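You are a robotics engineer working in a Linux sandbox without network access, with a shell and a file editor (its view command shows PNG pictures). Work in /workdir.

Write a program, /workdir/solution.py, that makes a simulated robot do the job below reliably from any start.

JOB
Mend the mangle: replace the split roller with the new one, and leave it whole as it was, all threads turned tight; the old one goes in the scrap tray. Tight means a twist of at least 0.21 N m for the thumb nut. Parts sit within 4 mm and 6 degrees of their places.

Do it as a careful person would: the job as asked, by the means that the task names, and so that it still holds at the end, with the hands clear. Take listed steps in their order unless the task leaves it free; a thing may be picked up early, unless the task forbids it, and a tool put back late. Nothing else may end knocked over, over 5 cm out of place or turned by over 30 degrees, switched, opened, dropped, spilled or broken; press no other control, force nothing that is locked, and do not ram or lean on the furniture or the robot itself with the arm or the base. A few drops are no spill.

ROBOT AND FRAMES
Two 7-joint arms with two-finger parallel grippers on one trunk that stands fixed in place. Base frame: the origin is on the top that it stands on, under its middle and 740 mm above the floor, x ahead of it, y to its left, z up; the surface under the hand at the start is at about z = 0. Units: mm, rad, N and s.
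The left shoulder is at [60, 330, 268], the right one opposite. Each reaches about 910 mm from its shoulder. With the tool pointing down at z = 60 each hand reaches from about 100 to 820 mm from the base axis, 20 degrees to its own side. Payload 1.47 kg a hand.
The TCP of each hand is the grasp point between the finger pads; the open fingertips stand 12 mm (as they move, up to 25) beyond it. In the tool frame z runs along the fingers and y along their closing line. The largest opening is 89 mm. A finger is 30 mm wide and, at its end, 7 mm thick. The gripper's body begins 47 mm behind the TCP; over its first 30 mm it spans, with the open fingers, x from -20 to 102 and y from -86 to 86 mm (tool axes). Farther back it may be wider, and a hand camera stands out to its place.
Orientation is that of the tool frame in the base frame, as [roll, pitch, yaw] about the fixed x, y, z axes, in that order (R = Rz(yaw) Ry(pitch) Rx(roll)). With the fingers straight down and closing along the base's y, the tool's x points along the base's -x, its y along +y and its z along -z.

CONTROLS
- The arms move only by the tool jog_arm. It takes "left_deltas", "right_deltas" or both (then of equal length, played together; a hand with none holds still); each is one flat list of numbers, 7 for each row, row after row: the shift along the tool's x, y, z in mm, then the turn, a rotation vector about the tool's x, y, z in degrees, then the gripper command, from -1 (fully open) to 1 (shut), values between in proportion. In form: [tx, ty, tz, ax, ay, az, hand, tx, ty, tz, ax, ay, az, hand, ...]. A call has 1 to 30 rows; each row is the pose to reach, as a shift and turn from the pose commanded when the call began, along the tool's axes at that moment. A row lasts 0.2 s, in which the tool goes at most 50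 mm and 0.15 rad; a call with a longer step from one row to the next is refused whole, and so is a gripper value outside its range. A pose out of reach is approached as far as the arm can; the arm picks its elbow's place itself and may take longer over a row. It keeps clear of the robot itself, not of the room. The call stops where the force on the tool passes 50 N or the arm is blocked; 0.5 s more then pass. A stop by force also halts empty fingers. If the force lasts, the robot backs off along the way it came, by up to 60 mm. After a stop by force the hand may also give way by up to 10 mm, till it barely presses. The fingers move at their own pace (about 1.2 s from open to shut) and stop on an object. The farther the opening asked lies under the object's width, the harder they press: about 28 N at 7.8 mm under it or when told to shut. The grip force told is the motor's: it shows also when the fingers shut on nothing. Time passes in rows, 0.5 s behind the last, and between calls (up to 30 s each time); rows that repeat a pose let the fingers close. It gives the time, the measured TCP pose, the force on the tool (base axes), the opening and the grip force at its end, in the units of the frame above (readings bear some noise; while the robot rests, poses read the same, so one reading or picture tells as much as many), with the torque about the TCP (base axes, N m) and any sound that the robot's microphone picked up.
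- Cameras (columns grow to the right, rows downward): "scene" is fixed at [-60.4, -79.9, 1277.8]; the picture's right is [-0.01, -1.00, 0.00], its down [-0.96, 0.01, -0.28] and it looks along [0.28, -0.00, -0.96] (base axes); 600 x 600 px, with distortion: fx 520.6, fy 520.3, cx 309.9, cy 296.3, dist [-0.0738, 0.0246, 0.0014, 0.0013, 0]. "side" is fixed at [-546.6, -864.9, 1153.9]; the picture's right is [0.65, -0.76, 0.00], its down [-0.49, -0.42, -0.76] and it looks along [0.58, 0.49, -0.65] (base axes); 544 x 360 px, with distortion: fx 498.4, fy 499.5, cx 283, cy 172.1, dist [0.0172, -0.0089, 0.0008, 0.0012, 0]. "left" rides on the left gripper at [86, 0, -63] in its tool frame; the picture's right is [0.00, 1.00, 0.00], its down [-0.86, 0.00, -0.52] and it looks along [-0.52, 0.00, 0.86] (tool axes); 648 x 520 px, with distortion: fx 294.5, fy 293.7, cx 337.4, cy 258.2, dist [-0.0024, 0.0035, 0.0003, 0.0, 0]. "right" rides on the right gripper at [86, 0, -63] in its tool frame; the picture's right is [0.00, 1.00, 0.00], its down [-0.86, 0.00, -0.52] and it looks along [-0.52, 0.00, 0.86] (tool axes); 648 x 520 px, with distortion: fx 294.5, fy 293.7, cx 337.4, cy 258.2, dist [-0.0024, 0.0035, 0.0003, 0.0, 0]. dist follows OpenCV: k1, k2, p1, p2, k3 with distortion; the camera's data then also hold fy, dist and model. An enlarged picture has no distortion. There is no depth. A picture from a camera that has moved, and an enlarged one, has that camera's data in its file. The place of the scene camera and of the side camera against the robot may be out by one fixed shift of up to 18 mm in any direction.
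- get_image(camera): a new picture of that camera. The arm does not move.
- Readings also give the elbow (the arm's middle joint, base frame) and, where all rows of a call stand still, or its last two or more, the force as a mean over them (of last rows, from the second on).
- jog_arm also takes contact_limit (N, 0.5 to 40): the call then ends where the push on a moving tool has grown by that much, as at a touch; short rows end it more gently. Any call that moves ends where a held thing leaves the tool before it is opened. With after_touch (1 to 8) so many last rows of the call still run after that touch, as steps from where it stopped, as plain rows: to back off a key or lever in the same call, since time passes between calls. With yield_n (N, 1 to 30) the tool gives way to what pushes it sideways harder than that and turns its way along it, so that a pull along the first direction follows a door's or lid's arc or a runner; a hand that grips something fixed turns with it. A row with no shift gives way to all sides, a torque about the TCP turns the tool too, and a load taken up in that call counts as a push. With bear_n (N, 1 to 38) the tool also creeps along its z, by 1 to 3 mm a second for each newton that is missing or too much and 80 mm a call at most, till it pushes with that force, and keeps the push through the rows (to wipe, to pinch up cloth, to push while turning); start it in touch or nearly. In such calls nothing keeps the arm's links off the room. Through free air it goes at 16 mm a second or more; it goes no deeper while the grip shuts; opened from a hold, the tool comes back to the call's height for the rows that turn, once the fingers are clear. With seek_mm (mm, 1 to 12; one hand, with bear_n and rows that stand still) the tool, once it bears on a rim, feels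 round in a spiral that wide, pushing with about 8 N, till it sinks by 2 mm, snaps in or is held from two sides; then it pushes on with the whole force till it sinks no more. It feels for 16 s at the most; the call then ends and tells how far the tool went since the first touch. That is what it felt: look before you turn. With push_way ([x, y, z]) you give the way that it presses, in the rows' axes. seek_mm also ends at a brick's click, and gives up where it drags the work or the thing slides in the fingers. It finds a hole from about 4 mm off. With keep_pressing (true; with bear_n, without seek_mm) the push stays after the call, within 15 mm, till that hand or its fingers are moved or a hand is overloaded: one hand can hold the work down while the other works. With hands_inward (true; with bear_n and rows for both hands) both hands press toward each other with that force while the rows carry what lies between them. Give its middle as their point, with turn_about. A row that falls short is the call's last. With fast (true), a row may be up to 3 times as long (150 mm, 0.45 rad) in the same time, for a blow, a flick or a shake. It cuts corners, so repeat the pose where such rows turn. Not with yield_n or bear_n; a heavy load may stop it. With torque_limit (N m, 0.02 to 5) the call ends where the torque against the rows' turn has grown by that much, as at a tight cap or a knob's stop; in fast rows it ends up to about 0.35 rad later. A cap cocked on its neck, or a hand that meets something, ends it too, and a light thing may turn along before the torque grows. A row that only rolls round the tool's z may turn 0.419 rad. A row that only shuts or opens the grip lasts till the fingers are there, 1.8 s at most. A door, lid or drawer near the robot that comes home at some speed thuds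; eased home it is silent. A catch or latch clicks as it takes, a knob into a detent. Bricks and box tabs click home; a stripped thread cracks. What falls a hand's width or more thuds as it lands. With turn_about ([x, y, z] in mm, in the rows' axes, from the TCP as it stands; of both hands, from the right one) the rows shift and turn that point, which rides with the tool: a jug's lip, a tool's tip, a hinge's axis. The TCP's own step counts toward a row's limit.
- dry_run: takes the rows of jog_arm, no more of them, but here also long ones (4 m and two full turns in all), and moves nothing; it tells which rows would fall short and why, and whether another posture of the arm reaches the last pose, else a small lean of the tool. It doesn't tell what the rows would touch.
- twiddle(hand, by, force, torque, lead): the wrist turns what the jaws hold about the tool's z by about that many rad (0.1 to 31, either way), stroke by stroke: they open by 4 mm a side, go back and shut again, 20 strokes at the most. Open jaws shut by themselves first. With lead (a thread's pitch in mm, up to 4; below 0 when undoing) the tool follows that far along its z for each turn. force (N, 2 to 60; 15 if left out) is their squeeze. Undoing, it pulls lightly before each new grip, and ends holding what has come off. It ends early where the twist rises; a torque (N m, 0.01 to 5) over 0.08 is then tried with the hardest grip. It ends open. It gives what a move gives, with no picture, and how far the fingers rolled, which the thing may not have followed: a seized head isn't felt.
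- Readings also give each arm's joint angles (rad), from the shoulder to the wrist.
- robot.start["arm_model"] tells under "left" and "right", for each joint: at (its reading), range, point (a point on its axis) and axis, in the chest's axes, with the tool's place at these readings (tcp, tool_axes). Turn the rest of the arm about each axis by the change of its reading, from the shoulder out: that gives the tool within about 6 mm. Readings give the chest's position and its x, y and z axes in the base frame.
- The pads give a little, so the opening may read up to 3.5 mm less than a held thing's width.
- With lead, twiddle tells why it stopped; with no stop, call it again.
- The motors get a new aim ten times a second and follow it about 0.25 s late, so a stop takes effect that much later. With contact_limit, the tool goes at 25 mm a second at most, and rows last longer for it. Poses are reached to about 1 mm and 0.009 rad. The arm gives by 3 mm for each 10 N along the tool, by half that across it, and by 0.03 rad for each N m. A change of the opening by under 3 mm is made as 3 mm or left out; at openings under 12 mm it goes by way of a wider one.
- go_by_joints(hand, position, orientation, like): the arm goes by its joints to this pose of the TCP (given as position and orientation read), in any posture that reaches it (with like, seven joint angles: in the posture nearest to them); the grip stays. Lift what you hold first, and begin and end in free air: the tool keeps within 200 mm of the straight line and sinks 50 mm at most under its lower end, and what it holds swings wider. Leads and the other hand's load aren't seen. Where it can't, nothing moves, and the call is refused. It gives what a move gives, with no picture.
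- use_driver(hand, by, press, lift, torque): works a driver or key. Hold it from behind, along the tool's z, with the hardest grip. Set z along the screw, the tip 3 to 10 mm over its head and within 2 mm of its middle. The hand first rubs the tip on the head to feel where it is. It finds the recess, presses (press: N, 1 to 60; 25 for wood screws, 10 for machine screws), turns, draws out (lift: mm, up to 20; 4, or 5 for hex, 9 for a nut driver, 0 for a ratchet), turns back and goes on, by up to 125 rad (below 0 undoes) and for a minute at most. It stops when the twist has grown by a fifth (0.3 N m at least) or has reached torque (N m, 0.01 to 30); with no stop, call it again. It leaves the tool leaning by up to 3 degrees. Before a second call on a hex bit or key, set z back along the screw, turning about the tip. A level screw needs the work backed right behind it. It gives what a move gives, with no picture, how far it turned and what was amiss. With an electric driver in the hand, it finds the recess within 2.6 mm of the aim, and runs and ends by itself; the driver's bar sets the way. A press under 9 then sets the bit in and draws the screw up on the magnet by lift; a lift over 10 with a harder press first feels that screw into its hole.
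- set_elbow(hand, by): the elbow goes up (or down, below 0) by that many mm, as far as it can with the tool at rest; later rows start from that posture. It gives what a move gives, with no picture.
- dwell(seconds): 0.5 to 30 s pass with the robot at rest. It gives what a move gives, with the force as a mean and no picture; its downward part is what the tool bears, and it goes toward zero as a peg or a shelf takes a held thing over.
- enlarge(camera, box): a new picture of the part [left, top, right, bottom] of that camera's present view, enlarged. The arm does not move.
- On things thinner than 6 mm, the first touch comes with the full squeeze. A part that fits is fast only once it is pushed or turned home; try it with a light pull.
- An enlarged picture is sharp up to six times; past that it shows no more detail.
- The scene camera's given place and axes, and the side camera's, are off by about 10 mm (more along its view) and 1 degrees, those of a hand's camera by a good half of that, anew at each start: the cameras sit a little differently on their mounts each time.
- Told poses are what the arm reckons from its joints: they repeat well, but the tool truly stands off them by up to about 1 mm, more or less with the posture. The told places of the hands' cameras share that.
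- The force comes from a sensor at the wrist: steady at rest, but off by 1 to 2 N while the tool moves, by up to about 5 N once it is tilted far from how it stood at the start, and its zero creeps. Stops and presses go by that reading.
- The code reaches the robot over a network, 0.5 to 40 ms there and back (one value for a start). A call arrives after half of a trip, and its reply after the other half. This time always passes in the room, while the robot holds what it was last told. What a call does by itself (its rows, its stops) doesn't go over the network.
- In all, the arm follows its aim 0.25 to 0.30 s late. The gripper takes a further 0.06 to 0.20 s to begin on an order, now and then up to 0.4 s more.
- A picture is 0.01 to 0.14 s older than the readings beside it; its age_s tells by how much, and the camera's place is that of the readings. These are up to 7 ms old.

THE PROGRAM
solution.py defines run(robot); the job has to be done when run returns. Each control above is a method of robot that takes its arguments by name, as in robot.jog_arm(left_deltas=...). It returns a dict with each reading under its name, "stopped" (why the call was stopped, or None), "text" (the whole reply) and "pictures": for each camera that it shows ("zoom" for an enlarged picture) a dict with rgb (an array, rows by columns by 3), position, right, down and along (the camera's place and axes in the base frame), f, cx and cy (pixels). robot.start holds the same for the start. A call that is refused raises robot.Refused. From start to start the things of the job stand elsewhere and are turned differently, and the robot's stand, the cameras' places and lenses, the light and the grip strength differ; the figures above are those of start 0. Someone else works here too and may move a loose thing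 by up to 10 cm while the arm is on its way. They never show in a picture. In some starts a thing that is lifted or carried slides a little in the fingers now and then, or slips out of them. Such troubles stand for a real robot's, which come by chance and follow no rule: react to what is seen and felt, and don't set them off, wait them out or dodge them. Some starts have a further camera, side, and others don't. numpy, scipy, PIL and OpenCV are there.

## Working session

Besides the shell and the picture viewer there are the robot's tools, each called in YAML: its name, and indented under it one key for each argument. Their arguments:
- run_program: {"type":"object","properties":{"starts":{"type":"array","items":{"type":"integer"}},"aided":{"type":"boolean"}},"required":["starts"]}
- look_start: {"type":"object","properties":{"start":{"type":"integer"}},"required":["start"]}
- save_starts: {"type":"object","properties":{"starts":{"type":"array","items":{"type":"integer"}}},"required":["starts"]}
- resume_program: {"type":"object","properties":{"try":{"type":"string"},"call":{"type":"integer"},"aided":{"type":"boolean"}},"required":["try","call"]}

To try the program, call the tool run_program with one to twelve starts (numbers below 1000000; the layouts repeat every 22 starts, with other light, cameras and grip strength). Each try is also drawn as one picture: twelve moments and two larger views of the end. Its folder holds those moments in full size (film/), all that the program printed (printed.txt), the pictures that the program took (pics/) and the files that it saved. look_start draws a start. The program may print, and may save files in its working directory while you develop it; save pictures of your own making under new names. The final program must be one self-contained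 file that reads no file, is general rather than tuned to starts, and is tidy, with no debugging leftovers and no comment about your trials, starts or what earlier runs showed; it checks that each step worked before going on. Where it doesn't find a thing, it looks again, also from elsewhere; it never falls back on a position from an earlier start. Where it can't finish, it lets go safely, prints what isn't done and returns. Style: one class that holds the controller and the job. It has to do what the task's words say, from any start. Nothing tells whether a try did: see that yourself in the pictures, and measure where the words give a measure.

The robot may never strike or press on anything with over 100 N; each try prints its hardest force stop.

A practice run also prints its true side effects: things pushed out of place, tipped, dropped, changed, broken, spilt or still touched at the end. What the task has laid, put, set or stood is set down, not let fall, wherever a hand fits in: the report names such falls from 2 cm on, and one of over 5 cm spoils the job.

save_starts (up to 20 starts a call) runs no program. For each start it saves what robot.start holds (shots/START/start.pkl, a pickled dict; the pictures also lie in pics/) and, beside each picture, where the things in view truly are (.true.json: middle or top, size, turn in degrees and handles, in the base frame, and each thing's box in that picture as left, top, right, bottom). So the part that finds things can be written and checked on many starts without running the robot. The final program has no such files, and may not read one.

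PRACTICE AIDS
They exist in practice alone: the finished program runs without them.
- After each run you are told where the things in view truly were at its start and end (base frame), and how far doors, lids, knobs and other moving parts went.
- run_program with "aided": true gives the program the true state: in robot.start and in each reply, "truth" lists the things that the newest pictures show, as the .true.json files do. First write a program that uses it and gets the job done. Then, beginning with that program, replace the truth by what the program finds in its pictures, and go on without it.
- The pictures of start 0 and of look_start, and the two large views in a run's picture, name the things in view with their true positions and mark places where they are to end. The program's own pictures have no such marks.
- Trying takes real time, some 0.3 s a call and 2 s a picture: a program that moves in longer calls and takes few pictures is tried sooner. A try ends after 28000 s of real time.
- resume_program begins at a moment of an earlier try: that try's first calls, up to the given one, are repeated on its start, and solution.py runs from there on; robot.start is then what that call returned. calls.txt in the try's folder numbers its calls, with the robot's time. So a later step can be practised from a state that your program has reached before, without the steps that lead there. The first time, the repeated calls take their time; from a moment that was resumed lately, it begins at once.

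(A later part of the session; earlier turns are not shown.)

```bash
cd /workdir; sed -n 1,420p src/60_mender.py
```

```text
# ------------------------------------------------------------------------------------------------ job

class Mender:
    """Controller and job. A step that fails raises RuntimeError; the part is then taken up afresh."""

    def __init__(self, robot):
        def thing(name, kind, seat=None, seated=False):
            return Record(name=name, kind=kind, form=kind.form, pose=None, seat=seat, seated=seated, turns=0.0,
                          handled=False, lost=False, glimpses=[], misses=0,
                          hand=None, width=None, origin=None, gripped=None, held=None)

        self.robot, self.reply = robot, robot.start
        chest = shift(*self.reply["chest position"])
        chest[:3, :3] = Rotation.from_matrix(np.array(self.reply["chest axes"]).T).as_matrix()
        self.arms = {hand: arm_of(self.reply["arm_model"][hand], chest) for hand in HANDS}
        self.mast = np.array([ball for capsule in MAST_CAPSULES for ball in balls_along(*capsule)])
        self.openings = {hand: min(self.reply[hand + "_width"], 89.0) for hand in HANDS}
        self.waiting_poses = {hand: shift(*arm.shoulder[:2]) @ hanging(190, -250 * arm.mirror, 450, -100 * DEG * arm.mirror)
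                              for hand, arm in self.arms.items()}
        self.aims = {hand: self.tool(hand) for hand in HANDS}
        self.waiting = set()

        self.frame, self.tray = thing("mangle", FRAME), thing("scrap tray", TRAY)
        self.rest, self.leaflet = thing("roller rest", REST), thing("leaflet", LEAFLET)
        self.stack = [thing(name, kind, seat, True) for name, kind, seat in STACK]
        self.old, self.new = thing("split roller", ROLLER, ROLLER_SEAT, True), thing("new roller", ROLLER, ROLLER_SEAT)
        self.old.form = roller_shape("wood")
        self.things = [self.frame, self.tray, self.rest, self.leaflet, *self.stack, self.old, self.new]

        # A Kalman filter keeps how each camera sits on its mount and where the mangle stands.
        self.mounts = {hand: inverse(self.tool(hand)) @ camera_of(self.reply["pictures"][hand]) for hand in HANDS}
        self.doubt = np.diag(np.square(([5] * 3 + [0.01] * 3) * 2 + [30, 30, 0.5, 0.001, 0.001, 0.1]))
        self.grid = grid_of(np.arange(-200, 1100, 6), np.arange(-900, 900, 6))
        self.bare = np.zeros(self.grid.shape[:2], bool)
        self.shunned, self.last_view = [], None

    # ------------------------------------------------------------------------------------ readings

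    def tool(self, hand):
        pose = shift(*self.reply[hand + "_position"])
        pose[:3, :3] = Rotation.from_euler("xyz", self.reply[hand + "_orientation"]).as_matrix()
        return pose

    def angles(self, hand):
        return np.array(self.reply[hand + "_joint angles"])

    def force(self, hand):
        return np.array(self.reply.get(hand + "_mean force", self.reply[hand + "_force"]))

    def fell_short(self):
        return "out of reach" in self.reply["text"]

    def load(self, hand):
        return next((thing for thing in self.things if thing.hand == hand), None)

    def check_load(self, hand):
        """A held part goes with its hand, unless the fingers have closed past it."""
        part = self.load(hand)
        if part and not part.seated:
            part.pose = self.tool(hand) @ part.held
            if self.reply[hand + "_width"] < 0.45 * part.width:
                part.hand, part.lost = None, True
                part.pose = upright(*part.pose[:2, 3], 0, heading(part.pose)) @ part.kind.rests[0]
                raise RuntimeError(f"the {part.name} has slipped out of the fingers")

    # -------------------------------------------------------------------------------------- moving

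    @staticmethod
    def deltas(hand, rows):
        """Rows of shift, turn and opening, as the robot takes them."""
        rows = np.array(rows, float)
        return {hand + "_deltas": np.c_[rows[:, :3], rows[:, 3:6] / DEG, 1 - rows[:, 6] / 44.5].ravel().tolist()}

    def rows_to(self, hand, poses):
        back, rows = inverse(self.aims[hand]), []
        for pose in poses:
            six = six_of(back @ pose)
            if rows and np.linalg.norm(six[3:] - rows[-1][3:6]) > math.pi:
                six[3:] *= 1 - 2 * math.pi / np.linalg.norm(six[3:])
            rows.append([*six, self.openings[hand]])
        return rows

    def jog(self, hand, rows, **limit):
        """Drive rows; tells whether the limit on force or torque ended them. Rows count from the pose last commanded,
        round which the readings scatter, so that pose is reckoned from the rows and only drawn towards the readings."""
        self.waiting.discard(hand)
        self.openings[hand] = rows[-1][6]
        self.reply = self.robot.jog_arm(**self.deltas(hand, rows), **limit)
        reckoned, tool = self.aims[hand] @ pose_of(rows[-1][:6]), self.tool(hand)
        distance, angle = gap(reckoned, tool)
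        lost = self.reply["stopped"] or self.fell_short() or distance > 4 or angle > 0.03
        self.aims[hand] = tool if lost else between(reckoned, tool, min(0.7, 0.25 + np.linalg.norm(rows[-1][:3]) / 500), 0.2)
        self.check_load(hand)
        if self.reply["stopped"] and not limit:
            raise RuntimeError(f"the {hand} arm was stopped: {self.reply['stopped']}")
        return bool(self.reply["stopped"])

    def drive(self, hand, poses, **limit):
        for first in range(0, len(poses), 30):
            if self.jog(hand, self.rows_to(hand, poses[first:first + 30]), **limit):
                return True
            distance, angle = gap(self.tool(hand), poses[first:first + 30][-1])
            if distance > 9 or angle > 0.1:
                raise RuntimeError(f"the {hand} arm fell short of its way")
        return False

    def in_reach(self, hand, rows):
        return "fall short" not in self.robot.dry_run(**self.deltas(hand, rows))["text"]

    def move(self, hand, *goals, step=45.0, **limit):
        """Drive straight from pose to pose."""
        legs = [straight(a, b, step) for a, b in zip((self.aims[hand], *goals), goals)]
        return self.drive(hand, sum(legs, []), **limit)

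    def rise(self, hand, by, **how):
        return self.move(hand, raised(self.aims[hand], by), **how)

    def grip(self, hand, opening):
        self.jog(hand, [[0, 0, 0, 0, 0, 0, opening]])

    def give_way(self, hand, free):
        """Follow the push of a gripped part that is held fast, along the closing line, till none is left."""
        for _ in range(3):
            push = (self.force(hand) - free) @ self.tool(hand)[:3, 1]
            if abs(push) < 2.5:
                return
            self.jog(hand, [[0, np.clip(0.2 * push, -3, 3), 0, 0, 0, 0, 0]] * 2)

    def lower(self, hand, goal, beyond, limit):
        """Feel straight down to a little beyond the goal, slowly at both ends. Gives the height over the goal at
        which something was touched, or None."""
        height = self.aims[hand][2, 3] - goal[2, 3]
        heights = [height]
        while heights[-1] > -beyond:
            heights.append(max(-beyond, heights[-1] - (1.5 if heights[-1] > height - 6 or heights[-1] < 6 else 3.5)))
        stopped = self.drive(hand, [raised(goal, by) for by in heights[1:]], contact_limit=limit)
        height = self.tool(hand)[2, 3] - goal[2, 3]
        return height if stopped or height > 2 - beyond else None

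    # ------------------------------------------------------------------------------------ planning

    def fixed_balls(self, hand, planned=False):
        """The mast and the other arm, as it stands or as it will wait."""
        other = HANDS[1 - HANDS.index(hand)]
        angles = self.angles(other)
        if planned and other not in self.waiting:
            angles = postures(self.arms[other], [self.waiting_poses[other]], 0)[0][0]
        balls = arm_balls(self.arms[other], angles, hand_balls(self.openings[other]))
        return np.r_[balls.centres, self.mast[:, :3]], np.r_[balls.radii + 12, self.mast[:, 3]]

    def room_round(self, centres, radii, ignore):
        """How far balls are from the table and the things."""
        room = centres[..., 2] - radii
        for thing in self.things:
            if thing.pose is not None and thing.hand is None and thing is not ignore:
                room = np.minimum(room, room_to_boxes(centres, radii, thing.kind.boxes, thing.pose))
        return room

    def clearance(self, hand, angles, opening, ignore=None, laden=False, planned=False):
        """For rows of joint angles: the room round the hand and its load, and that round the arm and to the robot."""
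        part = self.load(hand)
        load = moved(part.held, part.kind.outposts) if laden and part else np.zeros((0, 3))
        balls = arm_balls(self.arms[hand], angles, np.r_[hand_balls(opening), np.c_[load, np.full(len(load), 5)]])
        room = self.room_round(balls.centres, balls.radii, ignore)
        moving, outer, inner = balls.links > 0, balls.links > 4, balls.links < 2
        to_others = room_to_balls(balls.centres[..., moving, :], balls.radii[moving], *self.fixed_balls(hand, planned))
        balls.radii[len(balls.radii) - len(load):] += 20  # the robot keeps itself clear of its links, but not its load
        to_itself = room_to_balls(balls.centres[..., outer, :], balls.radii[outer],
                                  balls.centres[..., inner, :], balls.radii[inner])
        to_things = room[..., moving & (balls.links < 6)].min(-1) - 5
        return room[..., balls.links == 6].min(-1), np.minimum(to_things, np.minimum(to_others, to_itself))

    def handiness(self, hand, chains, opening, ignore=None):
        """What it costs a hand to take up all poses of each chain; endless where it can't."""
        arm, chains = self.arms[hand], np.array(chains)
        costs = np.full(len(chains), np.inf)
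        for swivel in SWIVELS:
            wanting = np.flatnonzero(costs > 1.5)
            if len(wanting):
                angles, reached = postures(arm, chains[wanting].reshape(-1, 4, 4), swivel)
                reached = reached.reshape(len(wanting), -1).all(1)
                wanting, angles = wanting[reached], angles.reshape(len(wanting), -1, 7)[reached]
            if len(wanting):
                at_hand, at_arm = self.clearance(hand, angles, opening, ignore, planned=True)
                cost = (awkwardness(arm, angles) + crowding(at_hand - 0.5, 2) + crowding(at_arm, 25)).max(1)
                costs[wanting] = np.minimum(costs[wanting], cost)
        return costs

    def path_costs(self, hand, starts, paths, legs, ignore):
        """What it costs to drive each path and then the legs, of which the first has to lead through free air."""
        arm, part = self.arms[hand], self.load(hand)
        opening = part.width if part else self.openings[hand]
        angles, reached = follow(arm, starts, paths)
        costs = np.where(reached.all(1), [path_time(path, bool(part)) for path in paths], np.inf)
        going = np.flatnonzero(reached.all(1))
        if len(going):
            at_hand, at_arm = self.clearance(hand, angles[going], opening, laden=True)
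            now_hand, now_arm = self.clearance(hand, self.angles(hand)[None], opening, laden=True)
            costs[going] += (1 + 2 * bool(part)) * crowding(at_hand.min(1) - min(6, now_hand[0] - 3), 10 if part else 20)
            costs[going] += crowding(at_arm.min(1) - min(0, now_arm[0] - 3), 25)
            costs[going] += awkwardness(arm, angles[going]).max(1) / 2 + awkwardness(arm, angles[going, -1])
        going = np.flatnonzero(np.isfinite(costs))
        if len(going) and len(legs):
            later, reached = follow(arm, angles[going, -1], [sum(legs, [])] * len(going))
            at_hand, at_arm = self.clearance(hand, later, opening, ignore, laden=True)
            cost = crowding(at_hand[:, :len(legs[0])].min(1) - 6, 8) + crowding(at_arm.min(1), 25)
            costs[going] += np.where(reached.all(1), cost + awkwardness(arm, later).max(1), np.inf)
        return costs

    def way_to(self, hand, goal, legs=(), ignore=None):
        """The cheapest path to a pose that the robot, too, finds in reach, with its cost; endless if there is none."""
        paths = routes(self.arms[hand], self.aims[hand], goal)
        costs = self.path_costs(hand, self.angles(hand), paths, legs, ignore)
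        for index in np.argsort(costs)[:np.isfinite(costs).sum()]:
            path = paths[index]
            if self.in_reach(hand, self.rows_to(hand, path[::-1 - len(path) // 24][::-1] + [leg[-1] for leg in legs])):
                return path, costs[index]
        return [], np.inf

    def go(self, hand, goal, then=(), ignore=None):
        """Take a hand to a pose, in a posture from which it can go on through the poses then. Tells if there is a way."""
        if goal is not self.waiting_poses[hand]:
            self.step_aside(HANDS[1 - HANDS.index(hand)])
        legs = [straight(a, b, 30) for a, b in zip([goal, *then], then)]
        path, cost = self.way_to(hand, goal, legs, ignore)
        if cost > path_time(path, bool(self.load(hand))) + 3 and self.change_posture(hand, goal, legs, ignore, cost):
            path, cost = self.way_to(hand, goal, legs, ignore)
        if path:
            self.drive(hand, [*path, goal])
        return bool(path)

    def change_posture(self, hand, goal, legs, ignore, to_beat):
        """Go by the joints, high over the table, to a posture from which a goal costs less. Tells if that was done."""
        arm, part = self.arms[hand], self.load(hand)

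        def over(pose):
            offset = pose[:2, 3] - arm.shoulder[:2]
            offset *= np.clip(np.linalg.norm(offset), 220, 520) / np.linalg.norm(offset)
            return shift(*arm.shoulder[:2] + offset, max(440 if part else 370, pose[2, 3])) @ shift(*-pose[:3, 3]) @ pose

        likes = np.array([postures(arm, [over(goal)], swivel)[0][0] for swivel in SWIVELS])
        costs = np.min([self.path_costs(hand, likes, [[over(goal), *down]] * len(likes), legs, ignore)
                        for down in sorted(routes(arm, over(goal), goal), key=len)[:4]], axis=0) + (30 if part else 4)
        up = self.way_to(hand, over(self.aims[hand]))[0] if costs.min() < to_beat else []
        if not up:
            return False
        swings = np.linspace(follow(arm, self.angles(hand), [up])[0][0, -1], likes, 16)
        at_hand, at_arm = self.clearance(hand, swings, self.openings[hand], laden=True)
        costs += crowding(at_hand.min(0) - 20, 30) + crowding(at_arm.min(0), 25) + path_time(up, bool(part))
        if not costs.min() < to_beat:
            return False
        self.drive(hand, up)
        try:
            self.reply = self.robot.go_by_joints(
                hand=hand, position=over(goal)[:3, 3].tolist(), like=likes[costs.argmin()].tolist(),
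                orientation=Rotation.from_matrix(goal[:3, :3]).as_euler("xyz").tolist())
        except self.robot.Refused as refusal:
            print(f"The {hand} arm keeps its posture: {refusal}")
        self.aims[hand] = self.tool(hand)
        self.check_load(hand)
        return True

    def step_aside(self, hand):
        """Take a hand out to its own side, clear of the other one's work."""
        if hand not in self.waiting:
            if not self.go(hand, self.waiting_poses[hand]):
                raise RuntimeError(f"the {hand} arm finds no way aside")
            self.waiting.add(hand)

    def start_cost(self, hand, goal):
        """About the seconds that a hand needs to get to a pose, with those for the other one to step aside."""
        others_busy = any(other not in self.waiting for other in HANDS if other != hand)
        shunned = sum(30 for who, pose in self.shunned if who == hand and gap(pose, goal)[0] < 40 and gap(pose, goal)[1] < 0.2)
        return travel_time(self.tool(hand), goal) + 4 * others_busy + shunned

    # ------------------------------------------------------------------------------------- looking

    def view(self, hand, reply):
        """The hand camera's picture in a reply, with what of the robot may be in it."""
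        view = view_of(reply["pictures"][hand])
        view.hand, view.tool, view.colours = hand, self.tool(hand), colour_masks(view)
        view.pose = view.tool @ self.mounts[hand]
        view.covers = [(finger_shape(np.clip(self.reply[hand + "_width"], 0, 89)), self.tool(hand))]
        own, (centres, radii) = arm_balls(self.arms[hand], self.angles(hand), np.zeros((0, 4))), self.fixed_balls(hand)
        view.balls = Record(centres=np.r_[own.centres[own.links < 4], centres], radii=np.r_[own.radii[own.links < 4], radii])
        self.last_view = view
        return view

    def look(self, hand):
        return self.view(hand, self.robot.get_image(camera=hand))

    def look_at(self, target, hands, earlier=(), height=370):
        """A view of a point from a handy place, from another side than the earlier views; None if there is none."""
        choices = []
        for hand, (slant, extra) in itertools.product(hands, ((0.6, 0), (1.2, 25))):
            poses = [viewpoint(target, yaw, height - 4 * extra, slant) for yaw in np.arange(12) * 30 * DEG]
            for pose, cost in zip(poses, self.handiness(hand, [[pose] for pose in poses], self.openings[hand])):
                alike = sum(max(0.0, pose[:3, 1] @ view.pose[:3, 0] + 0.3) for view in earlier)
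                choices.append((cost + extra + self.start_cost(hand, pose) + 8 * alike + 30 * bool(self.load(hand)), hand, pose))
        for cost, hand, pose in sorted(choices, key=lambda choice: choice[0])[:6]:
            if np.isfinite(cost) and self.go(hand, pose):
                return self.look(hand)
        return None

    def shapes_but(self, thing):
        """The shape that is fitted for a thing, and the other things as (shape, pose)."""
        own = [part for part in self.things if thing is self.frame and part.seated and (part.kind is BAR or not part.handled)]
        others = [(other.kind.form, other.pose) for other in self.things
                  if other.pose is not None and other is not thing and not any(other is part for part in own)]
        return joined([(thing.form, np.eye(4)), *((part.kind.form, part.seat) for part in own)]), others

    def put_mangle(self, pose):
        self.frame.pose = pose
        for part in self.things:
            if part.seated:
                part.pose = raised(pose @ part.seat, thread_height(part.turns))

    def masks_for(self, thing, view):
        """The pixels of a view in which a thing can be looked for, and those that have its colour for no known reason."""
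        colour = thing.form.solids[0].colour
        around = [other for other in self.things if other.pose is not None and other is not thing]
        alike = unhidden(view, lookalikes(colour, [(other.form, other.pose) for other in around]))
        covering = [(other.form, other.pose) for other in around if other is self.leaflet or not (
            thing.kind.brass or other is self.tray or other is self.rest or other.seated and thing is self.frame)]
        return alike * unhidden(view, covering), alike * view.colours[colour]

    def find(self, thing, views, radius=None):
        """Look for a thing in views, all over the table or within a radius of its last place. Tells if it was found.
        A brass part that is made out only by its colour keeps the views of that as its glimpses."""
        kind, others = thing.kind, self.shapes_but(thing)[1]
        views, thing.glimpses = [*thing.glimpses, *views], []
        masks, marks = zip(*(self.masks_for(thing, view) for view in views))
        best, vague = Record(merit=0.0), Record(merit=0.0)
        for number, poses in enumerate(self.guesses(thing, views, masks, marks, radius)):
            for fit in (fit for guess in poses for fit in self.fits(thing, guess, views)):
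                if kind.brass:
                    shares = brass_shares(views, masks, moved(fit.pose, 0.85 * kind.outposts + 0.15 * kind.middle), others)
                    brass = sum(shares) / max(1, len(shares))
                    if len(shares) > 1 and brass > 0.8 and brass + fit.merit > vague.merit + 0.08:
                        vague = Record(merit=brass + fit.merit, pose=fit.pose)
                    fit.merit *= min(1.0, 0.3 + brass)
                elif thing.handled:
                    marked = marked_share(views, marks, moved(fit.pose, kind.core[:80]), others)
                    fit.merit *= min(1.0, 0.4 + 1.5 * marked + 6 * max(0.0, fit.merit - 0.8))
                if fit.merit > best.merit + 0.03:
                    best = fit
            if number >= bool(radius) and best.merit > 0.8:
                break
        unmoved = best.merit and radius and not thing.lost and is_near(kind, thing.pose, best.pose, 5, 0.12)
        if best.merit < (0.5 if unmoved else 0.55 if is_long(kind) and kind is not LEAFLET else 0.62):
            if not vague.merit:
                return False
            best, thing.glimpses = vague, views[-4:]
        pose = upright(*best.pose[:2, 3], 0, heading(best.pose)) if thing.seat is None else settled(kind, best.pose)
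        if kind.repeat == math.pi and tilt(pose) < 0.5 and thing.pose is not None and pose[:3, 0] @ thing.pose[:3, 0] < 0:
            pose = pose @ turn(z=math.pi)
        thing.pose, thing.lost = pose, False
        if thing is self.frame:
            self.doubt[[12, 13, 17], [12, 13, 17]] += np.square([8, 8, 0.03])
            self.put_mangle(thing.pose)
        return True

    def guesses(self, thing, views, masks, marks, radius):
        """Lists of poses that a thing may have, the likelier ones first: where it was, lying on the table, and for
        a part also leaning on something or lying on top of it."""
        kind, (form, others) = thing.kind, self.shapes_but(thing)
        if radius:
            yield [thing.pose]
            steps = np.arange(-radius, radius + 1, 6 if is_long(kind) else 3)
            grid = grid_of(thing.pose[0, 3] + steps, thing.pose[1, 3] + steps)
            allowed = np.ones(grid.shape[:2], bool)
        else:
            grid, allowed = self.grid, self.table(views)
        lying = []
        for rest in kind.rests:
            lying.append(likely_poses(views, masks, kind, form, raised(rest, 8 * (kind is ROLLER)), grid, allowed))
            yield lying[-1]
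        if thing.handled:
            yield [raised(pose, 10 if is_long(kind) else 3) for poses in lying for pose in poses[:2]]
        if kind.brass:
            for spot in brass_spots(views, masks, others):
                chosen = [index for index, view in enumerate(views) if not hidden(view.pose[:3, 3], spot[None], others)[0]]
                poses = brass_poses([views[index] for index in chosen], [masks[index] for index in chosen], kind, spot)
                yield [levelled(kind, pose) for pose in poses[:6]] + poses
        elif thing.handled:
            over = [upright(*pose[:2, 3], 0, heading(pose)) for pose in (thing.pose, self.frame.pose)]
            yield [dropped(kind, pose @ rest, others) for pose in over for rest in kind.rests]
            if len(views) > 1:
                yield leaning_poses(views, masks, marks, kind, self.frame.pose[:3, 3])

    def fits(self, thing, guess, views):
        """Fit a thing to the two views that show a guessed pose best: to both at once, but to one after the other for
        the mangle, on which the cameras are yet to be calibrated."""
        kind, (form, others) = thing.kind, self.shapes_but(thing)
        rough, fine = spreads_of(kind, guess)

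        def worth(view):
            return len(visible_edges(view, form, guess, others).index) / np.linalg.norm(view.pose[:3, 3] - guess[:3, 3])

        def fitted(chosen, pose, spread):
            pivot = upright(*moved(pose, kind.middle * (thing.seat is not None)), heading(pose))
            pivot = pivot @ turn(y=-math.asin(pose[2, 0]) if is_long(kind) else 0)
            return fit_pose(chosen, form, pose, spread, pivot, others)

        ranked = sorted(views, key=worth)[-2:]
        for chosen in [[view] for view in ranked[::-1]] if kind is FRAME else [ranked]:
            fit = fitted(chosen, guess, fine)
            if rough:
                fit = max(fit, fitted(chosen, fitted(chosen, guess, rough).pose, fine), key=lambda fit: fit.share)
            for twin in twins_of(kind, fit.pose) if fit.share > 0.5 else ():
                flipped = fitted(chosen, twin, fine)
                fit = flipped if outdoes(flipped, fit) else fit
            fit.merit = fit.share * min(1.0, fit.count / (140 if is_long(kind) and abs(guess[2, 0]) > 0.12 else 60))
            if thing.handled and (thing.lost or thing.misses or gap(fit.pose, thing.pose)[0] > 20):
                points = moved(fit.pose, form.points)
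                firm = [other for other in others if kind.brass or other[0].solids[0].colour != "brass"]
                fit.merit *= np.interp(max(intrusion(points, firm), -points[:, 2].min()), (3.5, 4.5, 8, 14), (1, 0.75, 0.72, 0.4))
            if thing.seat is not None and kind is not ROLLER and not is_at_rest(kind, guess):
                fit.merit *= 0.93 if kind is BAR or is_level(kind, fit.pose) else 0.87
            yield fit
```

```bash
cd /workdir; sed -n 420,780p src/60_mender.py
```

```text
            yield fit

    def table(self, views):
        """The cells of the grid within the outline of the table, as far as it has been seen."""
        return outline_of(self.bare | self.bare_in(views)) > 0

    def bare_in(self, views):
        hits = colour_counts(views, [unhidden(view, ()) for view in views], "table", self.grid)[1]
        return cv2.morphologyEx((hits > 0).astype(np.uint8), cv2.MORPH_OPEN, np.ones((7, 7))) > 0

    def seek(self, thing, views=()):
        """Find a thing in the views, or else from other sides of its last place and from all over the table. Gives the
        views that this took."""
        views = list(views)
        if views and self.find(thing, views):
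            return views
        near = [] if thing.pose is None else [(thing.pose[:3, 3] * (1, 1, 0), 340, 260)] * 3
        top = [] if thing.seat is None or not thing.handled else [(moved(self.frame.pose, (0, 0, 150)), 370, None)] * 2
        spots = ((420, 0), (330, -380), (330, 380), (150, 0), (750, 0), (100, -560), (100, 560))
        for target, height, radius in (*near, *top, *(((*spot, 0), 430, None) for spot in spots)):
            view = self.look_at(target, HANDS, views[-(3 if radius else 1):], height)
            views += [view] * (view is not None)
            if view and self.find(thing, views, radius):
                return views
        raise RuntimeError(f"the {thing.name} isn't to be seen")

    def measure_mangle(self, view):
        """Correct the mangle's pose and the mount of a view's camera by the view. Tells whether it shows the mangle."""
        first = 6 * HANDS.index(view.hand)
        for searched in (False, True):
            if searched and not self.find(self.frame, [view], 160):
                return False
            pivot = self.frame.pose @ shift(z=180)
            lever, slopes = adjoint(inverse(pivot) @ view.pose), np.zeros((6, 18))
            slopes[:, first:first + 6], slopes[:, 12:] = -lever, np.eye(6)
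            noise = lever @ np.diag(np.square([0.35] * 3 + [0.0012] * 3)) @ lever.T
            spread = np.sqrt(np.diag(slopes @ self.doubt @ slopes.T + noise)) + [2.5, 2.5, 0.5, 0.002, 0.002, 0.006]
            form, others = self.shapes_but(self.frame)
            fit = fit_pose([view], form, self.frame.pose, spread, pivot, others)
            if fit.share > (0.5 if searched else 0.62) and fit.count > 50:
                break
        else:
            return False
        miss = six_of(inverse(pivot) @ fit.pose @ shift(z=180))
        noise += np.linalg.inv(0.1 * fit.information + np.diag((3 * spread) ** -2.0))
        self.doubt[[12, 13, 17], [12, 13, 17]] += np.square([0.1, 0.1, 0.0005])
        if miss @ np.linalg.solve(slopes @ self.doubt @ slopes.T + noise, miss) > 30:
            self.doubt[[12, 13, 17], [12, 13, 17]] += np.square([8, 8, 0.03])
        gain = self.doubt @ slopes.T @ np.linalg.inv(slopes @ self.doubt @ slopes.T + noise)
        change = gain @ miss
        self.doubt -= gain @ slopes @ self.doubt
        for hand, six in zip(HANDS, (change[:6], change[6:12])):
            self.mounts[hand] = self.mounts[hand] @ pose_of(six)
        self.put_mangle(pivot @ pose_of(change[12:]) @ shift(z=-180))
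        view.pose = view.tool @ self.mounts[view.hand]
        return True

    def measure(self, thing, view):
        """Measure a thing that isn't held in a view. Tells whether the view shows it; if not, it is sought."""
        whole = self.frame if thing.seated else thing
        if self.measure_mangle(view) if whole is self.frame else self.find(thing, [view], 150):
            return True
        self.seek(whole)
        return False

    def measure_load(self, part, view):
        """Find how a part lies in the fingers now: about as it was gripped, unless it has clearly slid."""
        tool, others, best = self.tool(part.hand), self.shapes_but(part)[1], None
        for spread in ([1.5, 0.6, 0.6, 0.006, 0.004, 0.006], [6, 0.6, 6, 0.008, 0.2, 0.006], [14, 0.6, 8, 0.008, 0.08, 0.006]):
            fit = fit_pose([view], part.form, tool @ part.gripped, spread, tool @ shift(z=part.kind.depth), others)
            if best is None or fit.share > best.share + 0.08 and fit.hits.sum() > best.hits.sum():
                best, slid = fit, best is not None
        part.lost = best.share < 0.5
        if not part.lost:
            part.pose, part.held = best.pose, inverse(tool) @ best.pose
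            part.gripped = part.held if slid else part.gripped

    def survey(self):
        """Find the things, calibrate both hand cameras on the mangle and map the bare table."""
        views = [self.view(hand, self.robot.start) for hand in HANDS]
        for hand in sorted(HANDS, key=lambda hand: -abs(self.tool(hand)[1, 3])):
            self.step_aside(hand)
        views += [self.look(hand) for hand in HANDS]
        self.seek(self.frame, views)
        for hand in HANDS[::-1] if self.frame.pose[1, 3] > 0 else HANDS:
            tried, good = [], 0
            while good < 3:
                view = self.look_at(moved(self.frame.pose, (0, 0, 150)), [hand], tried) if len(tried) < 7 else None
                if view is None:
                    raise RuntimeError(f"the {hand} camera can't be calibrated on the mangle")
                tried.append(view)
                good += self.measure_mangle(view)
            views += tried
        for view in views:
            view.pose = view.tool @ self.mounts[view.hand]
        self.bare = self.bare_in(views)
        try:
            self.seek(self.leaflet, views)
        except RuntimeError as snag:
            print(f"Going on: {snag}.")
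        self.seek(self.tray, views)
        self.seek(self.new, views)
        self.rest.pose = upright(*self.new.pose[:2, 3], 0, heading(self.new.pose))
        self.find(self.rest, views, 200)

    # ------------------------------------------------------------------------------ taking and putting

    def free_places(self, part, hand, rest):
        """Poses in which a part can rest on the table with room round it, with their costs."""
        free = self.bare.astype(np.uint8)
        origin = self.grid[0, 0, :2]
        for thing in self.things:
            if thing.pose is not None and thing is not part and not thing.seated:
                bounds = np.c_[thing.kind.boxes[:, 0].min(0), thing.kind.boxes[:, 1].max(0)]
                corners = moved(thing.pose, list(itertools.product(*bounds)))
                outline = cv2.convexHull(np.rint((corners[:, :2] - origin) / 6).astype(np.int32))
                cv2.fillConvexPoly(free, outline, 0)
                cv2.polylines(free, [outline], True, 0, 13 if corners[:, 2].max() > 100 else 1)
        room = cv2.distanceTransform(free, cv2.DIST_L2, 5) * 6
        spots = self.grid[::4, ::4][room[::4, ::4] > 25]
        spine = np.linspace(-120, 120, 7) if is_long(part.kind) else np.zeros(1)
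        reach = np.linalg.norm(spots[:, :2] - self.arms[hand].shoulder[:2], axis=1)
        far = np.linalg.norm(spots[:, :2] - moved(self.frame.pose, part.seat[:3, 3])[:2], axis=1)
        base = far / 110 + (np.maximum(reach - 540, 0) + np.maximum(260 - reach, 0) + np.maximum(160 - spots[:, 0], 0)) / 15
        places = []
        for yaw in heading(self.frame.pose) + np.arange(12) * 30 * DEG:
            cells = np.rint((spots[:, None, :2] + np.outer(spine, (math.cos(yaw), math.sin(yaw))) - origin) / 6).astype(int)
            cells = np.clip(cells, 0, np.array(room.shape[::-1]) - 1)
            costs = base + 4 * crowding(room[cells[..., 1], cells[..., 0]].min(1) - 12 - part.kind.boxes[:, 1, 1].max(), 60)
            for _ in range(4):
                if len(costs) and np.isfinite(costs.min()):
                    spot = spots[costs.argmin()]
                    places.append((upright(*spot[:2], 0, yaw) @ rest, costs.min()))
                    costs = np.where(np.linalg.norm(spots - spot, axis=1) < 90, np.inf, costs)
        return places

    def endings(self, part, place, hand, grip, start):
        """Where a hand can put a part that it holds with a grip, as (cost, part's pose, height to hover at), best first."""
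        kind, rest = part.kind, best_rest(part.kind, grip)
        if place is None:
            ends = self.free_places(part, hand, rest)
            if part.hand and part.origin is not None:
                ends.append((part.origin, 60.0))
        else:
            seat = place.pose @ (part.seat if place is self.frame else TRAY_SEAT)
            ends = [(pose, 0.0) for pose in same_seats(kind, seat)]
        if not ends:
            return []
        hover = 60 if place is None else 130 if place is self.tray else hover_height(kind) - part.seat[2, 3]
        chains = [[raised(pose @ grip, by) for by in (4 * (place is None), 25, hover)] for pose, _ in ends]
        for next_grip, _ in righting_grips(kind, rest)[:1] if place is None and is_toppled(kind, rest) else ():
            chains = [[backed(pose @ next_grip, 10), *chain] for chain, (pose, _) in zip(chains, ends)]
        costs = self.handiness(hand, chains, kind.width + 12, part)
        hovers = np.array([start, *(chain[-1] for chain in chains)])
        rolls = postures(self.arms[hand], hovers, 0)[0][:, 6]
        costs += np.maximum(np.linalg.norm(hovers[:, :3, 3] - start[:3, 3], axis=1) / 90, np.abs(rolls - rolls[0]) / 0.28)[1:]
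        found = [(cost + extra, pose, hover) for cost, (pose, extra) in zip(costs, ends) if np.isfinite(cost)]
        return sorted(found, key=lambda ending: ending[0])

    def turning_cost(self, part, hand):
        """About the seconds that a hand loses in changing its grip while it turns a nut."""
        grip = grips_of(NUT, False)[0][0]
        chains = [[pose @ grip] for pose in same_seats(NUT, self.frame.pose @ part.seat)]
        return 150 / (np.isfinite(self.handiness(hand, chains, NUT.width + 10, part)).sum() + 0.1)

    def holds_on(self, part, stage):
        """The holds on a part for which the fingers have room: plain ones at stage 0, tilted ones at 1, rough ones at 2."""
        kind = part.kind
        if stage < 2:
            holds = [] if part.glimpses else proper_holds(kind, part.pose, stage == 1)
        else:
            holds = [] if part.seated else rough_holds(kind, part.pose, 20 if part.glimpses else 9)
        if part.seated or not holds:
            return holds
        checks = [((hold.tool, hold.width - 6), (hold.tool, hold.opening), (backed(hold.tool, 80), hold.opening))
                  for hold in holds]
        balls = {opening: hand_balls(opening) for hold in holds for opening in (hold.width - 6, hold.opening)}
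        centres = np.array([[moved(tool, balls[opening][:, :3]) for tool, opening in check] for check in checks])
        rooms = (self.room_round(centres, hand_balls(0)[:, 3], part).min(2) - (-1, 0.5, 7)).min(1)
        holds = [hold for hold, room in zip(holds, rooms) if room > 0]
        if stage == 2:
            for hold, room in zip(holds, rooms[rooms > 0]):
                hold.cost += 20 + 2 * crowding(room, 4)
            holds = [hold for hold in sorted(holds, key=lambda hold: hold.cost)[:400]
                     if is_workable(kind, best_rest(kind, hold.grip) @ hold.grip, -3.5)]
        return holds

    def takings(self, part, place, rough):
        """The ways to take a part, best first. Those that aren't direct can only bring it to the table. Rough holds are
        considered if there are no others, or if they are asked for."""
        kind, found = part.kind, []
        lift = hover_height(kind) - part.seat[2, 3] if part.seated else 60
        for stage in range(3):
            if any(taking.direct and taking.cost < 55 for taking in found) or stage == 2 and found and not rough:
                break
            holds = self.holds_on(part, stage)
            chains = np.array([[*(backed(hold.tool, by) for by in (80, 25, 0)), raised(hold.tool, lift)] for hold in holds])
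            for hand in HANDS:
                costs, onward = np.array([hold.cost for hold in holds], float), {}
                for opening in {hold.opening for hold in holds}:
                    chosen = [hold.opening == opening for hold in holds]
                    costs[chosen] += self.handiness(hand, chains[chosen], opening, part)
                if kind is NUT and (part.seated or place is self.frame and stage < 2 and not is_toppled(kind, part.pose)):
                    costs += self.turning_cost(part, hand)
                for number in np.argsort(costs)[:min(16, np.isfinite(costs).sum())]:
                    hold, chain = holds[number], list(chains[number])
                    key = hold.grip.tobytes()
                    if key not in onward:
                        ends = self.endings(part, place, hand, hold.grip, chain[-1]) if hold.direct else []
                        onward[key] = (ends or self.endings(part, None, hand, hold.grip, chain[-1]), bool(ends))
                    ends, direct = onward[key]
                    if ends:
                        cost = costs[number] + self.start_cost(hand, chain[0]) + ends[0][0] + 55 * (not direct)
                        found.append(Record(cost=cost, hand=hand, hold=hold, chain=chain, lift=lift, direct=direct))
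        return sorted(found, key=lambda taking: taking.cost)

    def approach(self, part, place):
        """Bring a hand over a part and look at it. Gives the way to take it, and the tool's pose for that."""
        for _ in range(5):
            for taking in self.takings(part, place, part.misses > 1)[:6]:
                hand, chain = taking.hand, taking.chain
                self.openings[hand] = taking.hold.opening
                peeks = [chain[0] @ shift(x=60 - part.kind.along)] * (is_long(part.kind) and not part.seated)
                if any(self.go(hand, start, chain, part) for start in (*peeks, chain[0])):
                    break
                self.shunned.append((hand, chain[0]))
            else:
                part.misses += 1
                self.review(part, self.seek(self.frame if part.seated else part))
                continue
            planned = part.pose
            seen = self.measure(part, self.look(hand))
            if is_near(part.kind, planned, part.pose, 15, 0.2):
                tool = aligned(part.kind, part.pose, planned) @ inverse(planned) @ taking.hold.tool
                if seen and self.in_reach(hand, self.rows_to(hand, [backed(tool, 30), tool, raised(tool, taking.lift)])):
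                    return taking, tool
                self.shunned.append((hand, chain[0]))
        raise RuntimeError(f"no hand gets to the {part.name}")

    def has_stayed(self, part, view):
        """Whether a view shows a loose part where it was seen last."""
        before, others = part.pose, self.shapes_but(part)[1]
        share = fit_pose([view], part.form, before, [1.5, 1.5, 1, 0.01, 0.01, 0.02], others=others).share
        if share < 0.65 and self.find(part, [view], 150):
            return gap(before @ shift(*part.kind.middle), part.pose @ shift(*part.kind.middle))[0] < 5
        return share > 0.4

    def take(self, part, place):
        """Grip a part and lift it clear. Tells whether it can go to the place with that grip."""
        taking, tool = self.approach(part, place)
        hand, hold, kind = taking.hand, taking.hold, part.kind
        over = backed(tool, kind.depth + 14 + kind.boxes[:, 1, 2].max() - kind.pinch)
        self.move(hand, backed(tool, 70), over)
        if self.move(hand, tool, step=5, contact_limit=5) and gap(self.tool(hand), tool)[0] > 2.5:
            self.missed(part, taking, f"the fingers met something on their way to the {part.name}")
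        if not part.seated and not part.glimpses and not self.has_stayed(part, self.look(hand)):
            raise RuntimeError(f"the {part.name} isn't between the fingers")
        free = self.force(hand)
        self.grip(hand, 0)
        width = self.reply[hand + "_width"]
        if not (width > 0.4 * hold.width if hold.rough else -4.5 < width - hold.width < 2.5):
            self.missed(part, taking, f"the fingers missed the {part.name}")
        part.hand, part.width, part.gripped, part.held = hand, width, inverse(hold.grip), inverse(hold.grip)
        part.handled, part.misses, part.glimpses, part.origin = True, 0, [], None if part.seated else part.pose
        if part.seated:
            self.give_way(hand, free)
            if kind is NUT:
                self.unscrew(part)
            self.draw_out(part)
        else:
            self.rise(hand, taking.lift, step=20, **{} if is_level(kind, part.pose) else {"contact_limit": kind.weight + 8})
            if free[2] - self.force(hand)[2] > kind.weight + 2:
                self.lower(hand, tool, 0, 8)
                self.let_go(part)
                self.review(part, self.seek(part))
                self.missed(part, taking, f"something else came up with the {part.name}")
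        return taking.direct

    def missed(self, part, taking, why):
        """Give up a try at gripping a part; from the second on, another way is taken."""
        part.misses += 1
        self.shunned += [(taking.hand, taking.chain[0])] * (part.misses > 1)
        raise RuntimeError(why)

    def draw_out(self, part):
        """Lift a part out of the mangle, gently while it is guided."""
        hand, kind = part.hand, part.kind
        part.seated = False
        self.check_load(hand)
        for _ in range(4):
            if not self.rise(hand, max(1, kind.entry + 5 - part.pose[2, 3]), step=5, contact_limit=kind.weight + 8):
                self.rise(hand, hover_height(kind) - part.pose[2, 3], step=25)
                return
            self.move(hand, shift(*np.clip(0.17 * self.force(hand)[:2], -1.5, 1.5), -1) @ self.aims[hand])
        part.seated = True
        raise RuntimeError(f"the {part.name} sticks in the mangle")

    def peeks(self, part, hover, place):
        """Poses at or beside a hover pose from which the camera sees a place past a held part, best first."""
        def cost(tool):
            view = Record(**vars(self.last_view))
            view.pose = tool @ self.mounts[part.hand]
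            view.covers = [(finger_shape(part.kind.width), tool), (part.kind.form, tool @ part.held)]
            count = len(visible_edges(view, place.kind.form, place.pose).index)
            return travel_time(self.tool(part.hand), tool) + 2 * travel_time(tool, hover) + max(0, 250 - count) / 10

        offsets = [(0, 0, 0)] * (not is_long(part.kind)) + list(itertools.product((-85, 35, 155), (-170, -75, 75, 170), (0, 60)))
        return sorted((shift(*moved(turn(z=heading(hover)), offset)) @ hover for offset in offsets), key=cost)[:8]

    def carry(self, part, place):
        """Bring a held part near its place and look at both. Gives the part's pose there, as the picture shows it."""
        hand = part.hand
        for _ in range(4):
            grip = inverse(part.held)
            for _, end, hover in self.endings(part, place, hand, grip, self.tool(hand))[:8]:
                chain = [raised(end @ grip, hover), end @ grip]
                starts = self.peeks(part, chain[0], place) if place else chain[:1]
                if any(self.go(hand, start, chain, part) for start in starts):
                    break
            else:
                raise RuntimeError(f"the {hand} hand finds no way with the {part.name}")
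            view = self.look(hand)
            self.measure_load(part, view)
            if place is not None:
                if part.lost:
                    raise RuntimeError(f"the {part.name} doesn't lie in the fingers as it should")
                planned = place.pose
                if not (self.measure(place, view) and is_near(place.kind, planned, place.pose, 15, 0.1)):
                    continue
                end = place.pose @ inverse(planned) @ end
            if gap(grip, inverse(part.held))[1] < 0.1:
                return end, hover
        raise RuntimeError(f"the {part.name} can't be aimed at its place")

    def let_go(self, part, by=12):
        """Open the fingers and draw them back."""
        hand, part.hand = part.hand, None
        self.grip(hand, max(part.width, part.kind.width) + by)
        self.move(hand, backed(self.aims[hand], 12), backed(self.aims[hand], 80), step=35)

    def set_down(self, part, place):
        """Set a held part down on the table or in the tray."""
        hand = part.hand
        end, hover = self.carry(part, place)
        goal = end @ inverse(part.held)
        doubt = 25 * part.lost
        self.move(hand, raised(goal, hover), raised(goal, (36 if place else 12) + doubt), step=30)
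        height = self.lower(hand, goal, 6 + doubt / 2, 3)
        if height is None or height > 3.5 + doubt:
            self.move(hand, raised(goal, hover), step=25)
            self.bare &= np.linalg.norm(self.grid - end[:3, 3] * (1, 1, 0), axis=2) > (0 if place else 40)
            raise RuntimeError(f"the {part.name} found no even ground")
        tipping = abs(goal[2, 1]) > 0.6
        self.let_go(part, 4 if tipping else 12)
        part.pose, part.lost = end, part.lost or tipping
        if place is self.tray:
            view = self.look(hand)
            if self.measure(part, view) and (np.abs(moved(inverse(place.pose), part.pose[:3, 3])) > (22, 34, 34)).any():
                raise RuntimeError(f"the {part.name} doesn't lie in the tray")

    def refit(self, part):
```

```bash
cd /workdir; sed -n 780,1030p src/60_mender.py
```

```text
    def refit(self, part):
        """Put a held part into its seat in the mangle, and look whether it sits. Where it catches, try beside."""
        hand, kind = part.hand, part.kind
        for attempt, (x, y) in enumerate(((0, 0), (0, 0), (1, 0), (-1, 0), (0, 1), (0, -1), (0, 0), (1.5, 1), (-1.5, -1))):
            if attempt % 5 == 1 or attempt == 0:
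                end = self.carry(part, self.frame)[0]
            else:
                self.measure_load(part, self.look(hand))
            if self.feel_in(part, end @ shift(x * kind.play, y * kind.play) @ inverse(part.held)):
                break
            self.draw_out(part)
        else:
            raise RuntimeError(f"the {part.name} won't go into its seat")
        part.seated = True
        if kind is NUT:
            self.screw_on(part)
        self.let_go(part)
        self.put_mangle(self.frame.pose)
        self.check_seat(part, self.look(hand))

    def feel_in(self, part, goal):
        """Lower a part into its seat, or a nut onto the start of its thread. Where it rubs or catches on the way, it
        goes on from a little beside. Tells whether it got there."""
        hand, kind = part.hand, part.kind
        entry = kind.entry - part.seat[2, 3]
        self.move(hand, raised(goal, hover_height(kind) - part.seat[2, 3]))
        self.move(hand, raised(goal, entry + 3), step=15)
        goal, free = raised(goal, thread_height(part.turns)), self.force(hand)
        nudges = [BLOCK_LEAN, shift(x=0.6)] * (kind is BLOCK) + [shift(x=0.6), shift(x=-0.6), shift(y=0.6), shift(y=-0.6)]
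        before, height = np.inf, self.lower(hand, goal, 3.5, 4)
        while height is not None and height > 2 and kind is not NUT:
            tool, aside = self.tool(hand), np.clip(0.2 * (self.force(hand) - free)[:2], -0.7, 0.7)
            goal = upright(*tool[:2, 3] + aside, goal[2, 3], heading(tool @ inverse(goal))) @ shift(*-goal[:3, 3]) @ goal
            if height > before - 2:
                if height > entry - 5 or not nudges:
                    break
                goal = goal @ part.held @ nudges.pop(0) @ inverse(part.held)
            self.move(hand, raised(goal, height + 1))
            before, height = height, self.lower(hand, goal, 4.5, 8)
        if kind is NUT and height is not None and height > 2:
            self.jog(hand, [[0] * 7], bear_n=6, seek_mm=3)
            height = self.tool(hand)[2, 3] - goal[2, 3]
        return height is not None and -5 < height < 2

    def sits(self, part, view):
        """Whether a view shows a part in its seat, and not over or beside it."""
        seat, others = raised(self.frame.pose @ part.seat, thread_height(part.turns)), self.shapes_but(part)[1]
        close = fit_pose([view], part.kind.form, seat, SEAT_SPREAD, seat, others)
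        loose = fit_pose([view], part.kind.form, seat, [3, 3, 4, 0.03, 0.03, 0.03], seat, others)
        found = raised(loose.pose, max(0.0, seat[2, 3] - loose.pose[2, 3]))
        return close.share > 0.5 and (is_near(part.kind, seat, found, 3.6, 5 * DEG) or loose.share < close.share + 0.1)

    def check_seat(self, part, view):
        if self.measure(part, view) and not self.sits(part, view):
            raise RuntimeError(f"the {part.name} doesn't sit in its place")

    # ---------------------------------------------------------------------------------------- nuts

    def swing(self, part):
        """The span over which the hand that holds a nut can roll: its heading in the middle, and the roll to each side."""
        hand, arm, limits = part.hand, self.arms[part.hand], []
        for way in (-1, 1):
            rolls = way * 0.2 * np.arange(1, 30)
            angles, reached = follow(arm, self.angles(hand), [[self.tool(hand) @ turn(z=roll) for roll in rolls]])
            at_hand, at_arm = self.clearance(hand, angles, NUT.width + 10, part)
            count, spare = int(np.cumprod(reached & (at_hand > 0) & (at_arm > 0)).sum()), 0
            while count and not self.in_reach(hand, [[0, 0, 0, 0, 0, roll, NUT.width + 10] for roll in rolls[:count]]):
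                count, spare = count - 1, 1
            limits.append(way * 0.2 * max(0, count - spare))
        low, high = np.array(limits) * 5.78 / max(5.78, limits[1] - limits[0])
        return Record(middle=heading(self.tool(hand)) - (low + high) / 2, half=(high - low) / 2)

    def rolled(self, part, span):
        return wrapped(span.middle - heading(self.tool(part.hand)))

    def stroke(self, part, span, angle, pace=0.417, **limit):
        """Turn a nut along its thread by an angle, or by the whole span if that is less. Where the span ends too soon, the
        hand first lets go and rolls back. Tells whether the limit ended the stroke."""
        def shares(roll, step):
            return np.linspace(0, 1, math.ceil(abs(roll) / step) + 1)

        if span.half < 0.35:
            raise RuntimeError(f"the {part.hand} hand has no room to turn the {part.name}")
        now, forth = self.rolled(part, span), np.clip(angle, -2 * span.half, 2 * span.half)
        back = np.clip(now + forth, -span.half, span.half) - forth - now
        back *= abs(back) > 0.03
        sink = thread_height(part.turns) - thread_height(part.turns - forth / (2 * math.pi))
        rows = [[0, 0, 0, 0, 0, back * share, NUT.width + 10] for share in shares(back, 0.417)] if back else []
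        rows += [[0, 0, sink * share, 0, 0, back + forth * share, 0] for share in shares(forth, pace)]
        stopped = self.jog(part.hand, rows, **limit)
        if self.fell_short():
            span.half = min(span.half, abs(self.rolled(part, span))) - 0.2
        if self.reply[part.hand + "_width"] < NUT.width + 4:
            part.turns -= (self.rolled(part, span) - now - back) / (2 * math.pi)
        return stopped

    def unscrew(self, part):
        """Turn a gripped nut off its thread, till it follows a light pull."""
        hand, span = part.hand, self.swing(part)
        for _ in range(math.ceil(36 / max(span.half, 0.3))):
            self.stroke(part, span, -2 * math.pi * max(0.4, THREAD_TURNS + 0.2 - part.turns))
            if part.turns > THREAD_TURNS:
                height = self.tool(hand)[2, 3]
                stopped = self.jog(hand, [[0, 0, -by, 0, 0, 0, 0] for by in range(5)], contact_limit=5)
                if not stopped and self.tool(hand)[2, 3] > height + 2:
                    return
                self.jog(hand, [[0, 0, self.tool(hand)[2, 3] - height + 1, 0, 0, 0, 0]])
        raise RuntimeError(f"the {part.name} won't come off its thread")

    def screw_on(self, part):
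        """Turn a nut that stands on the start of its thread down, slowly near its seat, and tighten it."""
        span, part.turns = self.swing(part), THREAD_TURNS
        angle, pace = span.half - self.rolled(part, span), 0.417
        for _ in range(10 + math.ceil(36 / max(span.half, 0.3))):
            if self.stroke(part, span, angle, pace, torque_limit=0.1) and self.tighten(part, span):
                if part.turns > 2:
                    raise RuntimeError(f"the {part.name} jams on its thread")
                part.turns = 0.0
                return
            angle, pace = (2 * math.pi * (part.turns - 0.15), 0.417) if part.turns > 0.25 else (1.8, 0.1)
        raise RuntimeError(f"the {part.name} turns without coming tight")

    def tighten(self, part, span):
        """Roll back for a fresh grip on a nut, and turn it on in small steps. Tells whether it held against the twist
        in two of them."""
        hand, now = part.hand, self.rolled(part, span)
        back = np.clip(span.half - 1.1, -span.half, now) - now
        self.jog(hand, [[0, 0, 0, 0, 0, back * share / 3, NUT.width + 10] for share in range(4)])
        slack, twists = self.reply[hand + "_ft_torque"][2], [0.0, 0.0]
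        self.grip(hand, 0)
        for _ in range(int(min(1.1, 2 * span.half) / 0.05)):
            self.jog(hand, [[0, 0, 0, 0, 0, 0.05, 0]])
            twists = sorted([*twists, self.reply[hand + "_ft_torque"][2] - slack])[-2:]
            if twists[0] > WANTED_TWIST:
                break
        return twists[0] > TIGHT_TWIST + 0.04

    # ----------------------------------------------------------------------------------------- job

    def back_off(self, part):
        """After a step that failed: leave a seated part where it is, and lift a hand that is among the things."""
        if part.hand and part.seated:
            self.let_go(part)
        for hand in HANDS:
            if self.aims[hand][2, 3] < 330:
                if not self.load(hand):
                    self.grip(hand, max(self.openings[hand], part.kind.width + 12))
                lifts = [(raised if self.load(hand) else backed)(self.aims[hand], by) for by in (25, 50, 75)]
                if self.in_reach(hand, self.rows_to(hand, lifts)):
                    self.drive(hand, lifts)

    def recover(self, part):
        """Find a part that has slipped: back in the mangle, if it slipped over its seat, or else on the table."""
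        seat = self.frame.pose @ part.seat
        view = self.look_at(seat[:3, 3], HANDS, height=340) if math.dist(part.pose[:2, 3], seat[:2, 3]) < 20 else None
        if view and self.measure_mangle(view):
            others = self.shapes_but(part)[1]
            flipped = fit_pose([view], part.form, self.frame.pose @ part.seat @ SPRING_FLIP, SEAT_SPREAD, others=others)
            if part.kind is SPRING and flipped.share > 0.75:
                part.pose, part.lost = flipped.pose, False
            elif self.sits(part, view):
                part.seated, part.lost = True, False
                self.put_mangle(self.frame.pose)
        if part.lost:
            self.review(part, self.seek(part))

    def review(self, part, views):
        """Measure again what stands loose round a part, since that may have been pushed."""
        points = moved(part.pose, part.kind.outposts)
        for thing in self.things:
            loose = not (thing is part or thing is self.frame or thing is self.leaflet or thing.seated or thing.hand)
            if loose and room_to_boxes(points, np.zeros(len(points)), thing.kind.boxes, thing.pose).min() < 150:
                self.find(thing, views, 150)

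    def lies_free(self, part):
        """Whether a part lies where it is in the way of no other thing."""
        points = moved(part.pose, part.form.corners)
        return all(room_to_boxes(points, np.zeros(len(points)), thing.kind.boxes, thing.pose).min() > 25
                   for thing in self.things if thing is not part and thing.pose is not None)

    def bring(self, part, place):
        """Bring a part into the mangle, into the tray or, with no place, onto the table. A grip with which that fails
        twice is given up: the part is set down on the table and taken afresh."""
        failed, chances, searches = False, 0, 0
        for _ in range(14):
            if searches > 2:
                break
            try:
                if failed:
                    failed = False
                    self.back_off(part)
                if part.lost and not part.hand:
                    searches += 1
                    self.recover(part)
                    searches = 0
                    if place is None and self.lies_free(part):
                        return
                if not part.hand:
                    chances = 2 * self.take(part, place)
                goal, chances = place if chances > 0 else None, chances - 1
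                if goal is self.frame:
                    self.refit(part)
                else:
                    self.set_down(part, goal)
                if goal is place:
                    return
            except RuntimeError as snag:
                print(f"Trying again: {snag}.")
                failed = True
        raise RuntimeError(f"the {part.name} couldn't be brought to its place")

    def mend(self):
        steps = [(part, None, "take off the " + part.name) for part in self.stack]
        steps += [(self.old, self.tray, "scrap the split roller"), (self.new, self.frame, "put in the new roller")]
        steps += [(part, self.frame, "put back the " + part.name) for part in self.stack[::-1]]
        try:
            self.survey()
            while steps:
                self.bring(*steps[0][:2])
                print(f"Done: {steps.pop(0)[2]}.")
        except (RuntimeError, self.robot.Refused) as snag:
            print(f"Stopped: {snag}. Not done: {', '.join(step[2] for step in steps)}.")
        self.finish()

    def finish(self):
        """Leave nothing in the hands, and take them clear of the work."""
        for part in self.things:
            try:
                if part.hand:
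                    self.back_off(part)
                if part.hand:
                    self.bring(part, None)
            except (RuntimeError, self.robot.Refused) as snag:
                print(f"The {part.name} couldn't be set down: {snag}.")
        for hand in HANDS:
            try:
                self.step_aside(hand)
            except (RuntimeError, self.robot.Refused) as snag:
                print(f"The {hand} hand isn't aside: {snag}.")


def run(robot):
    Mender(robot).mend()
```

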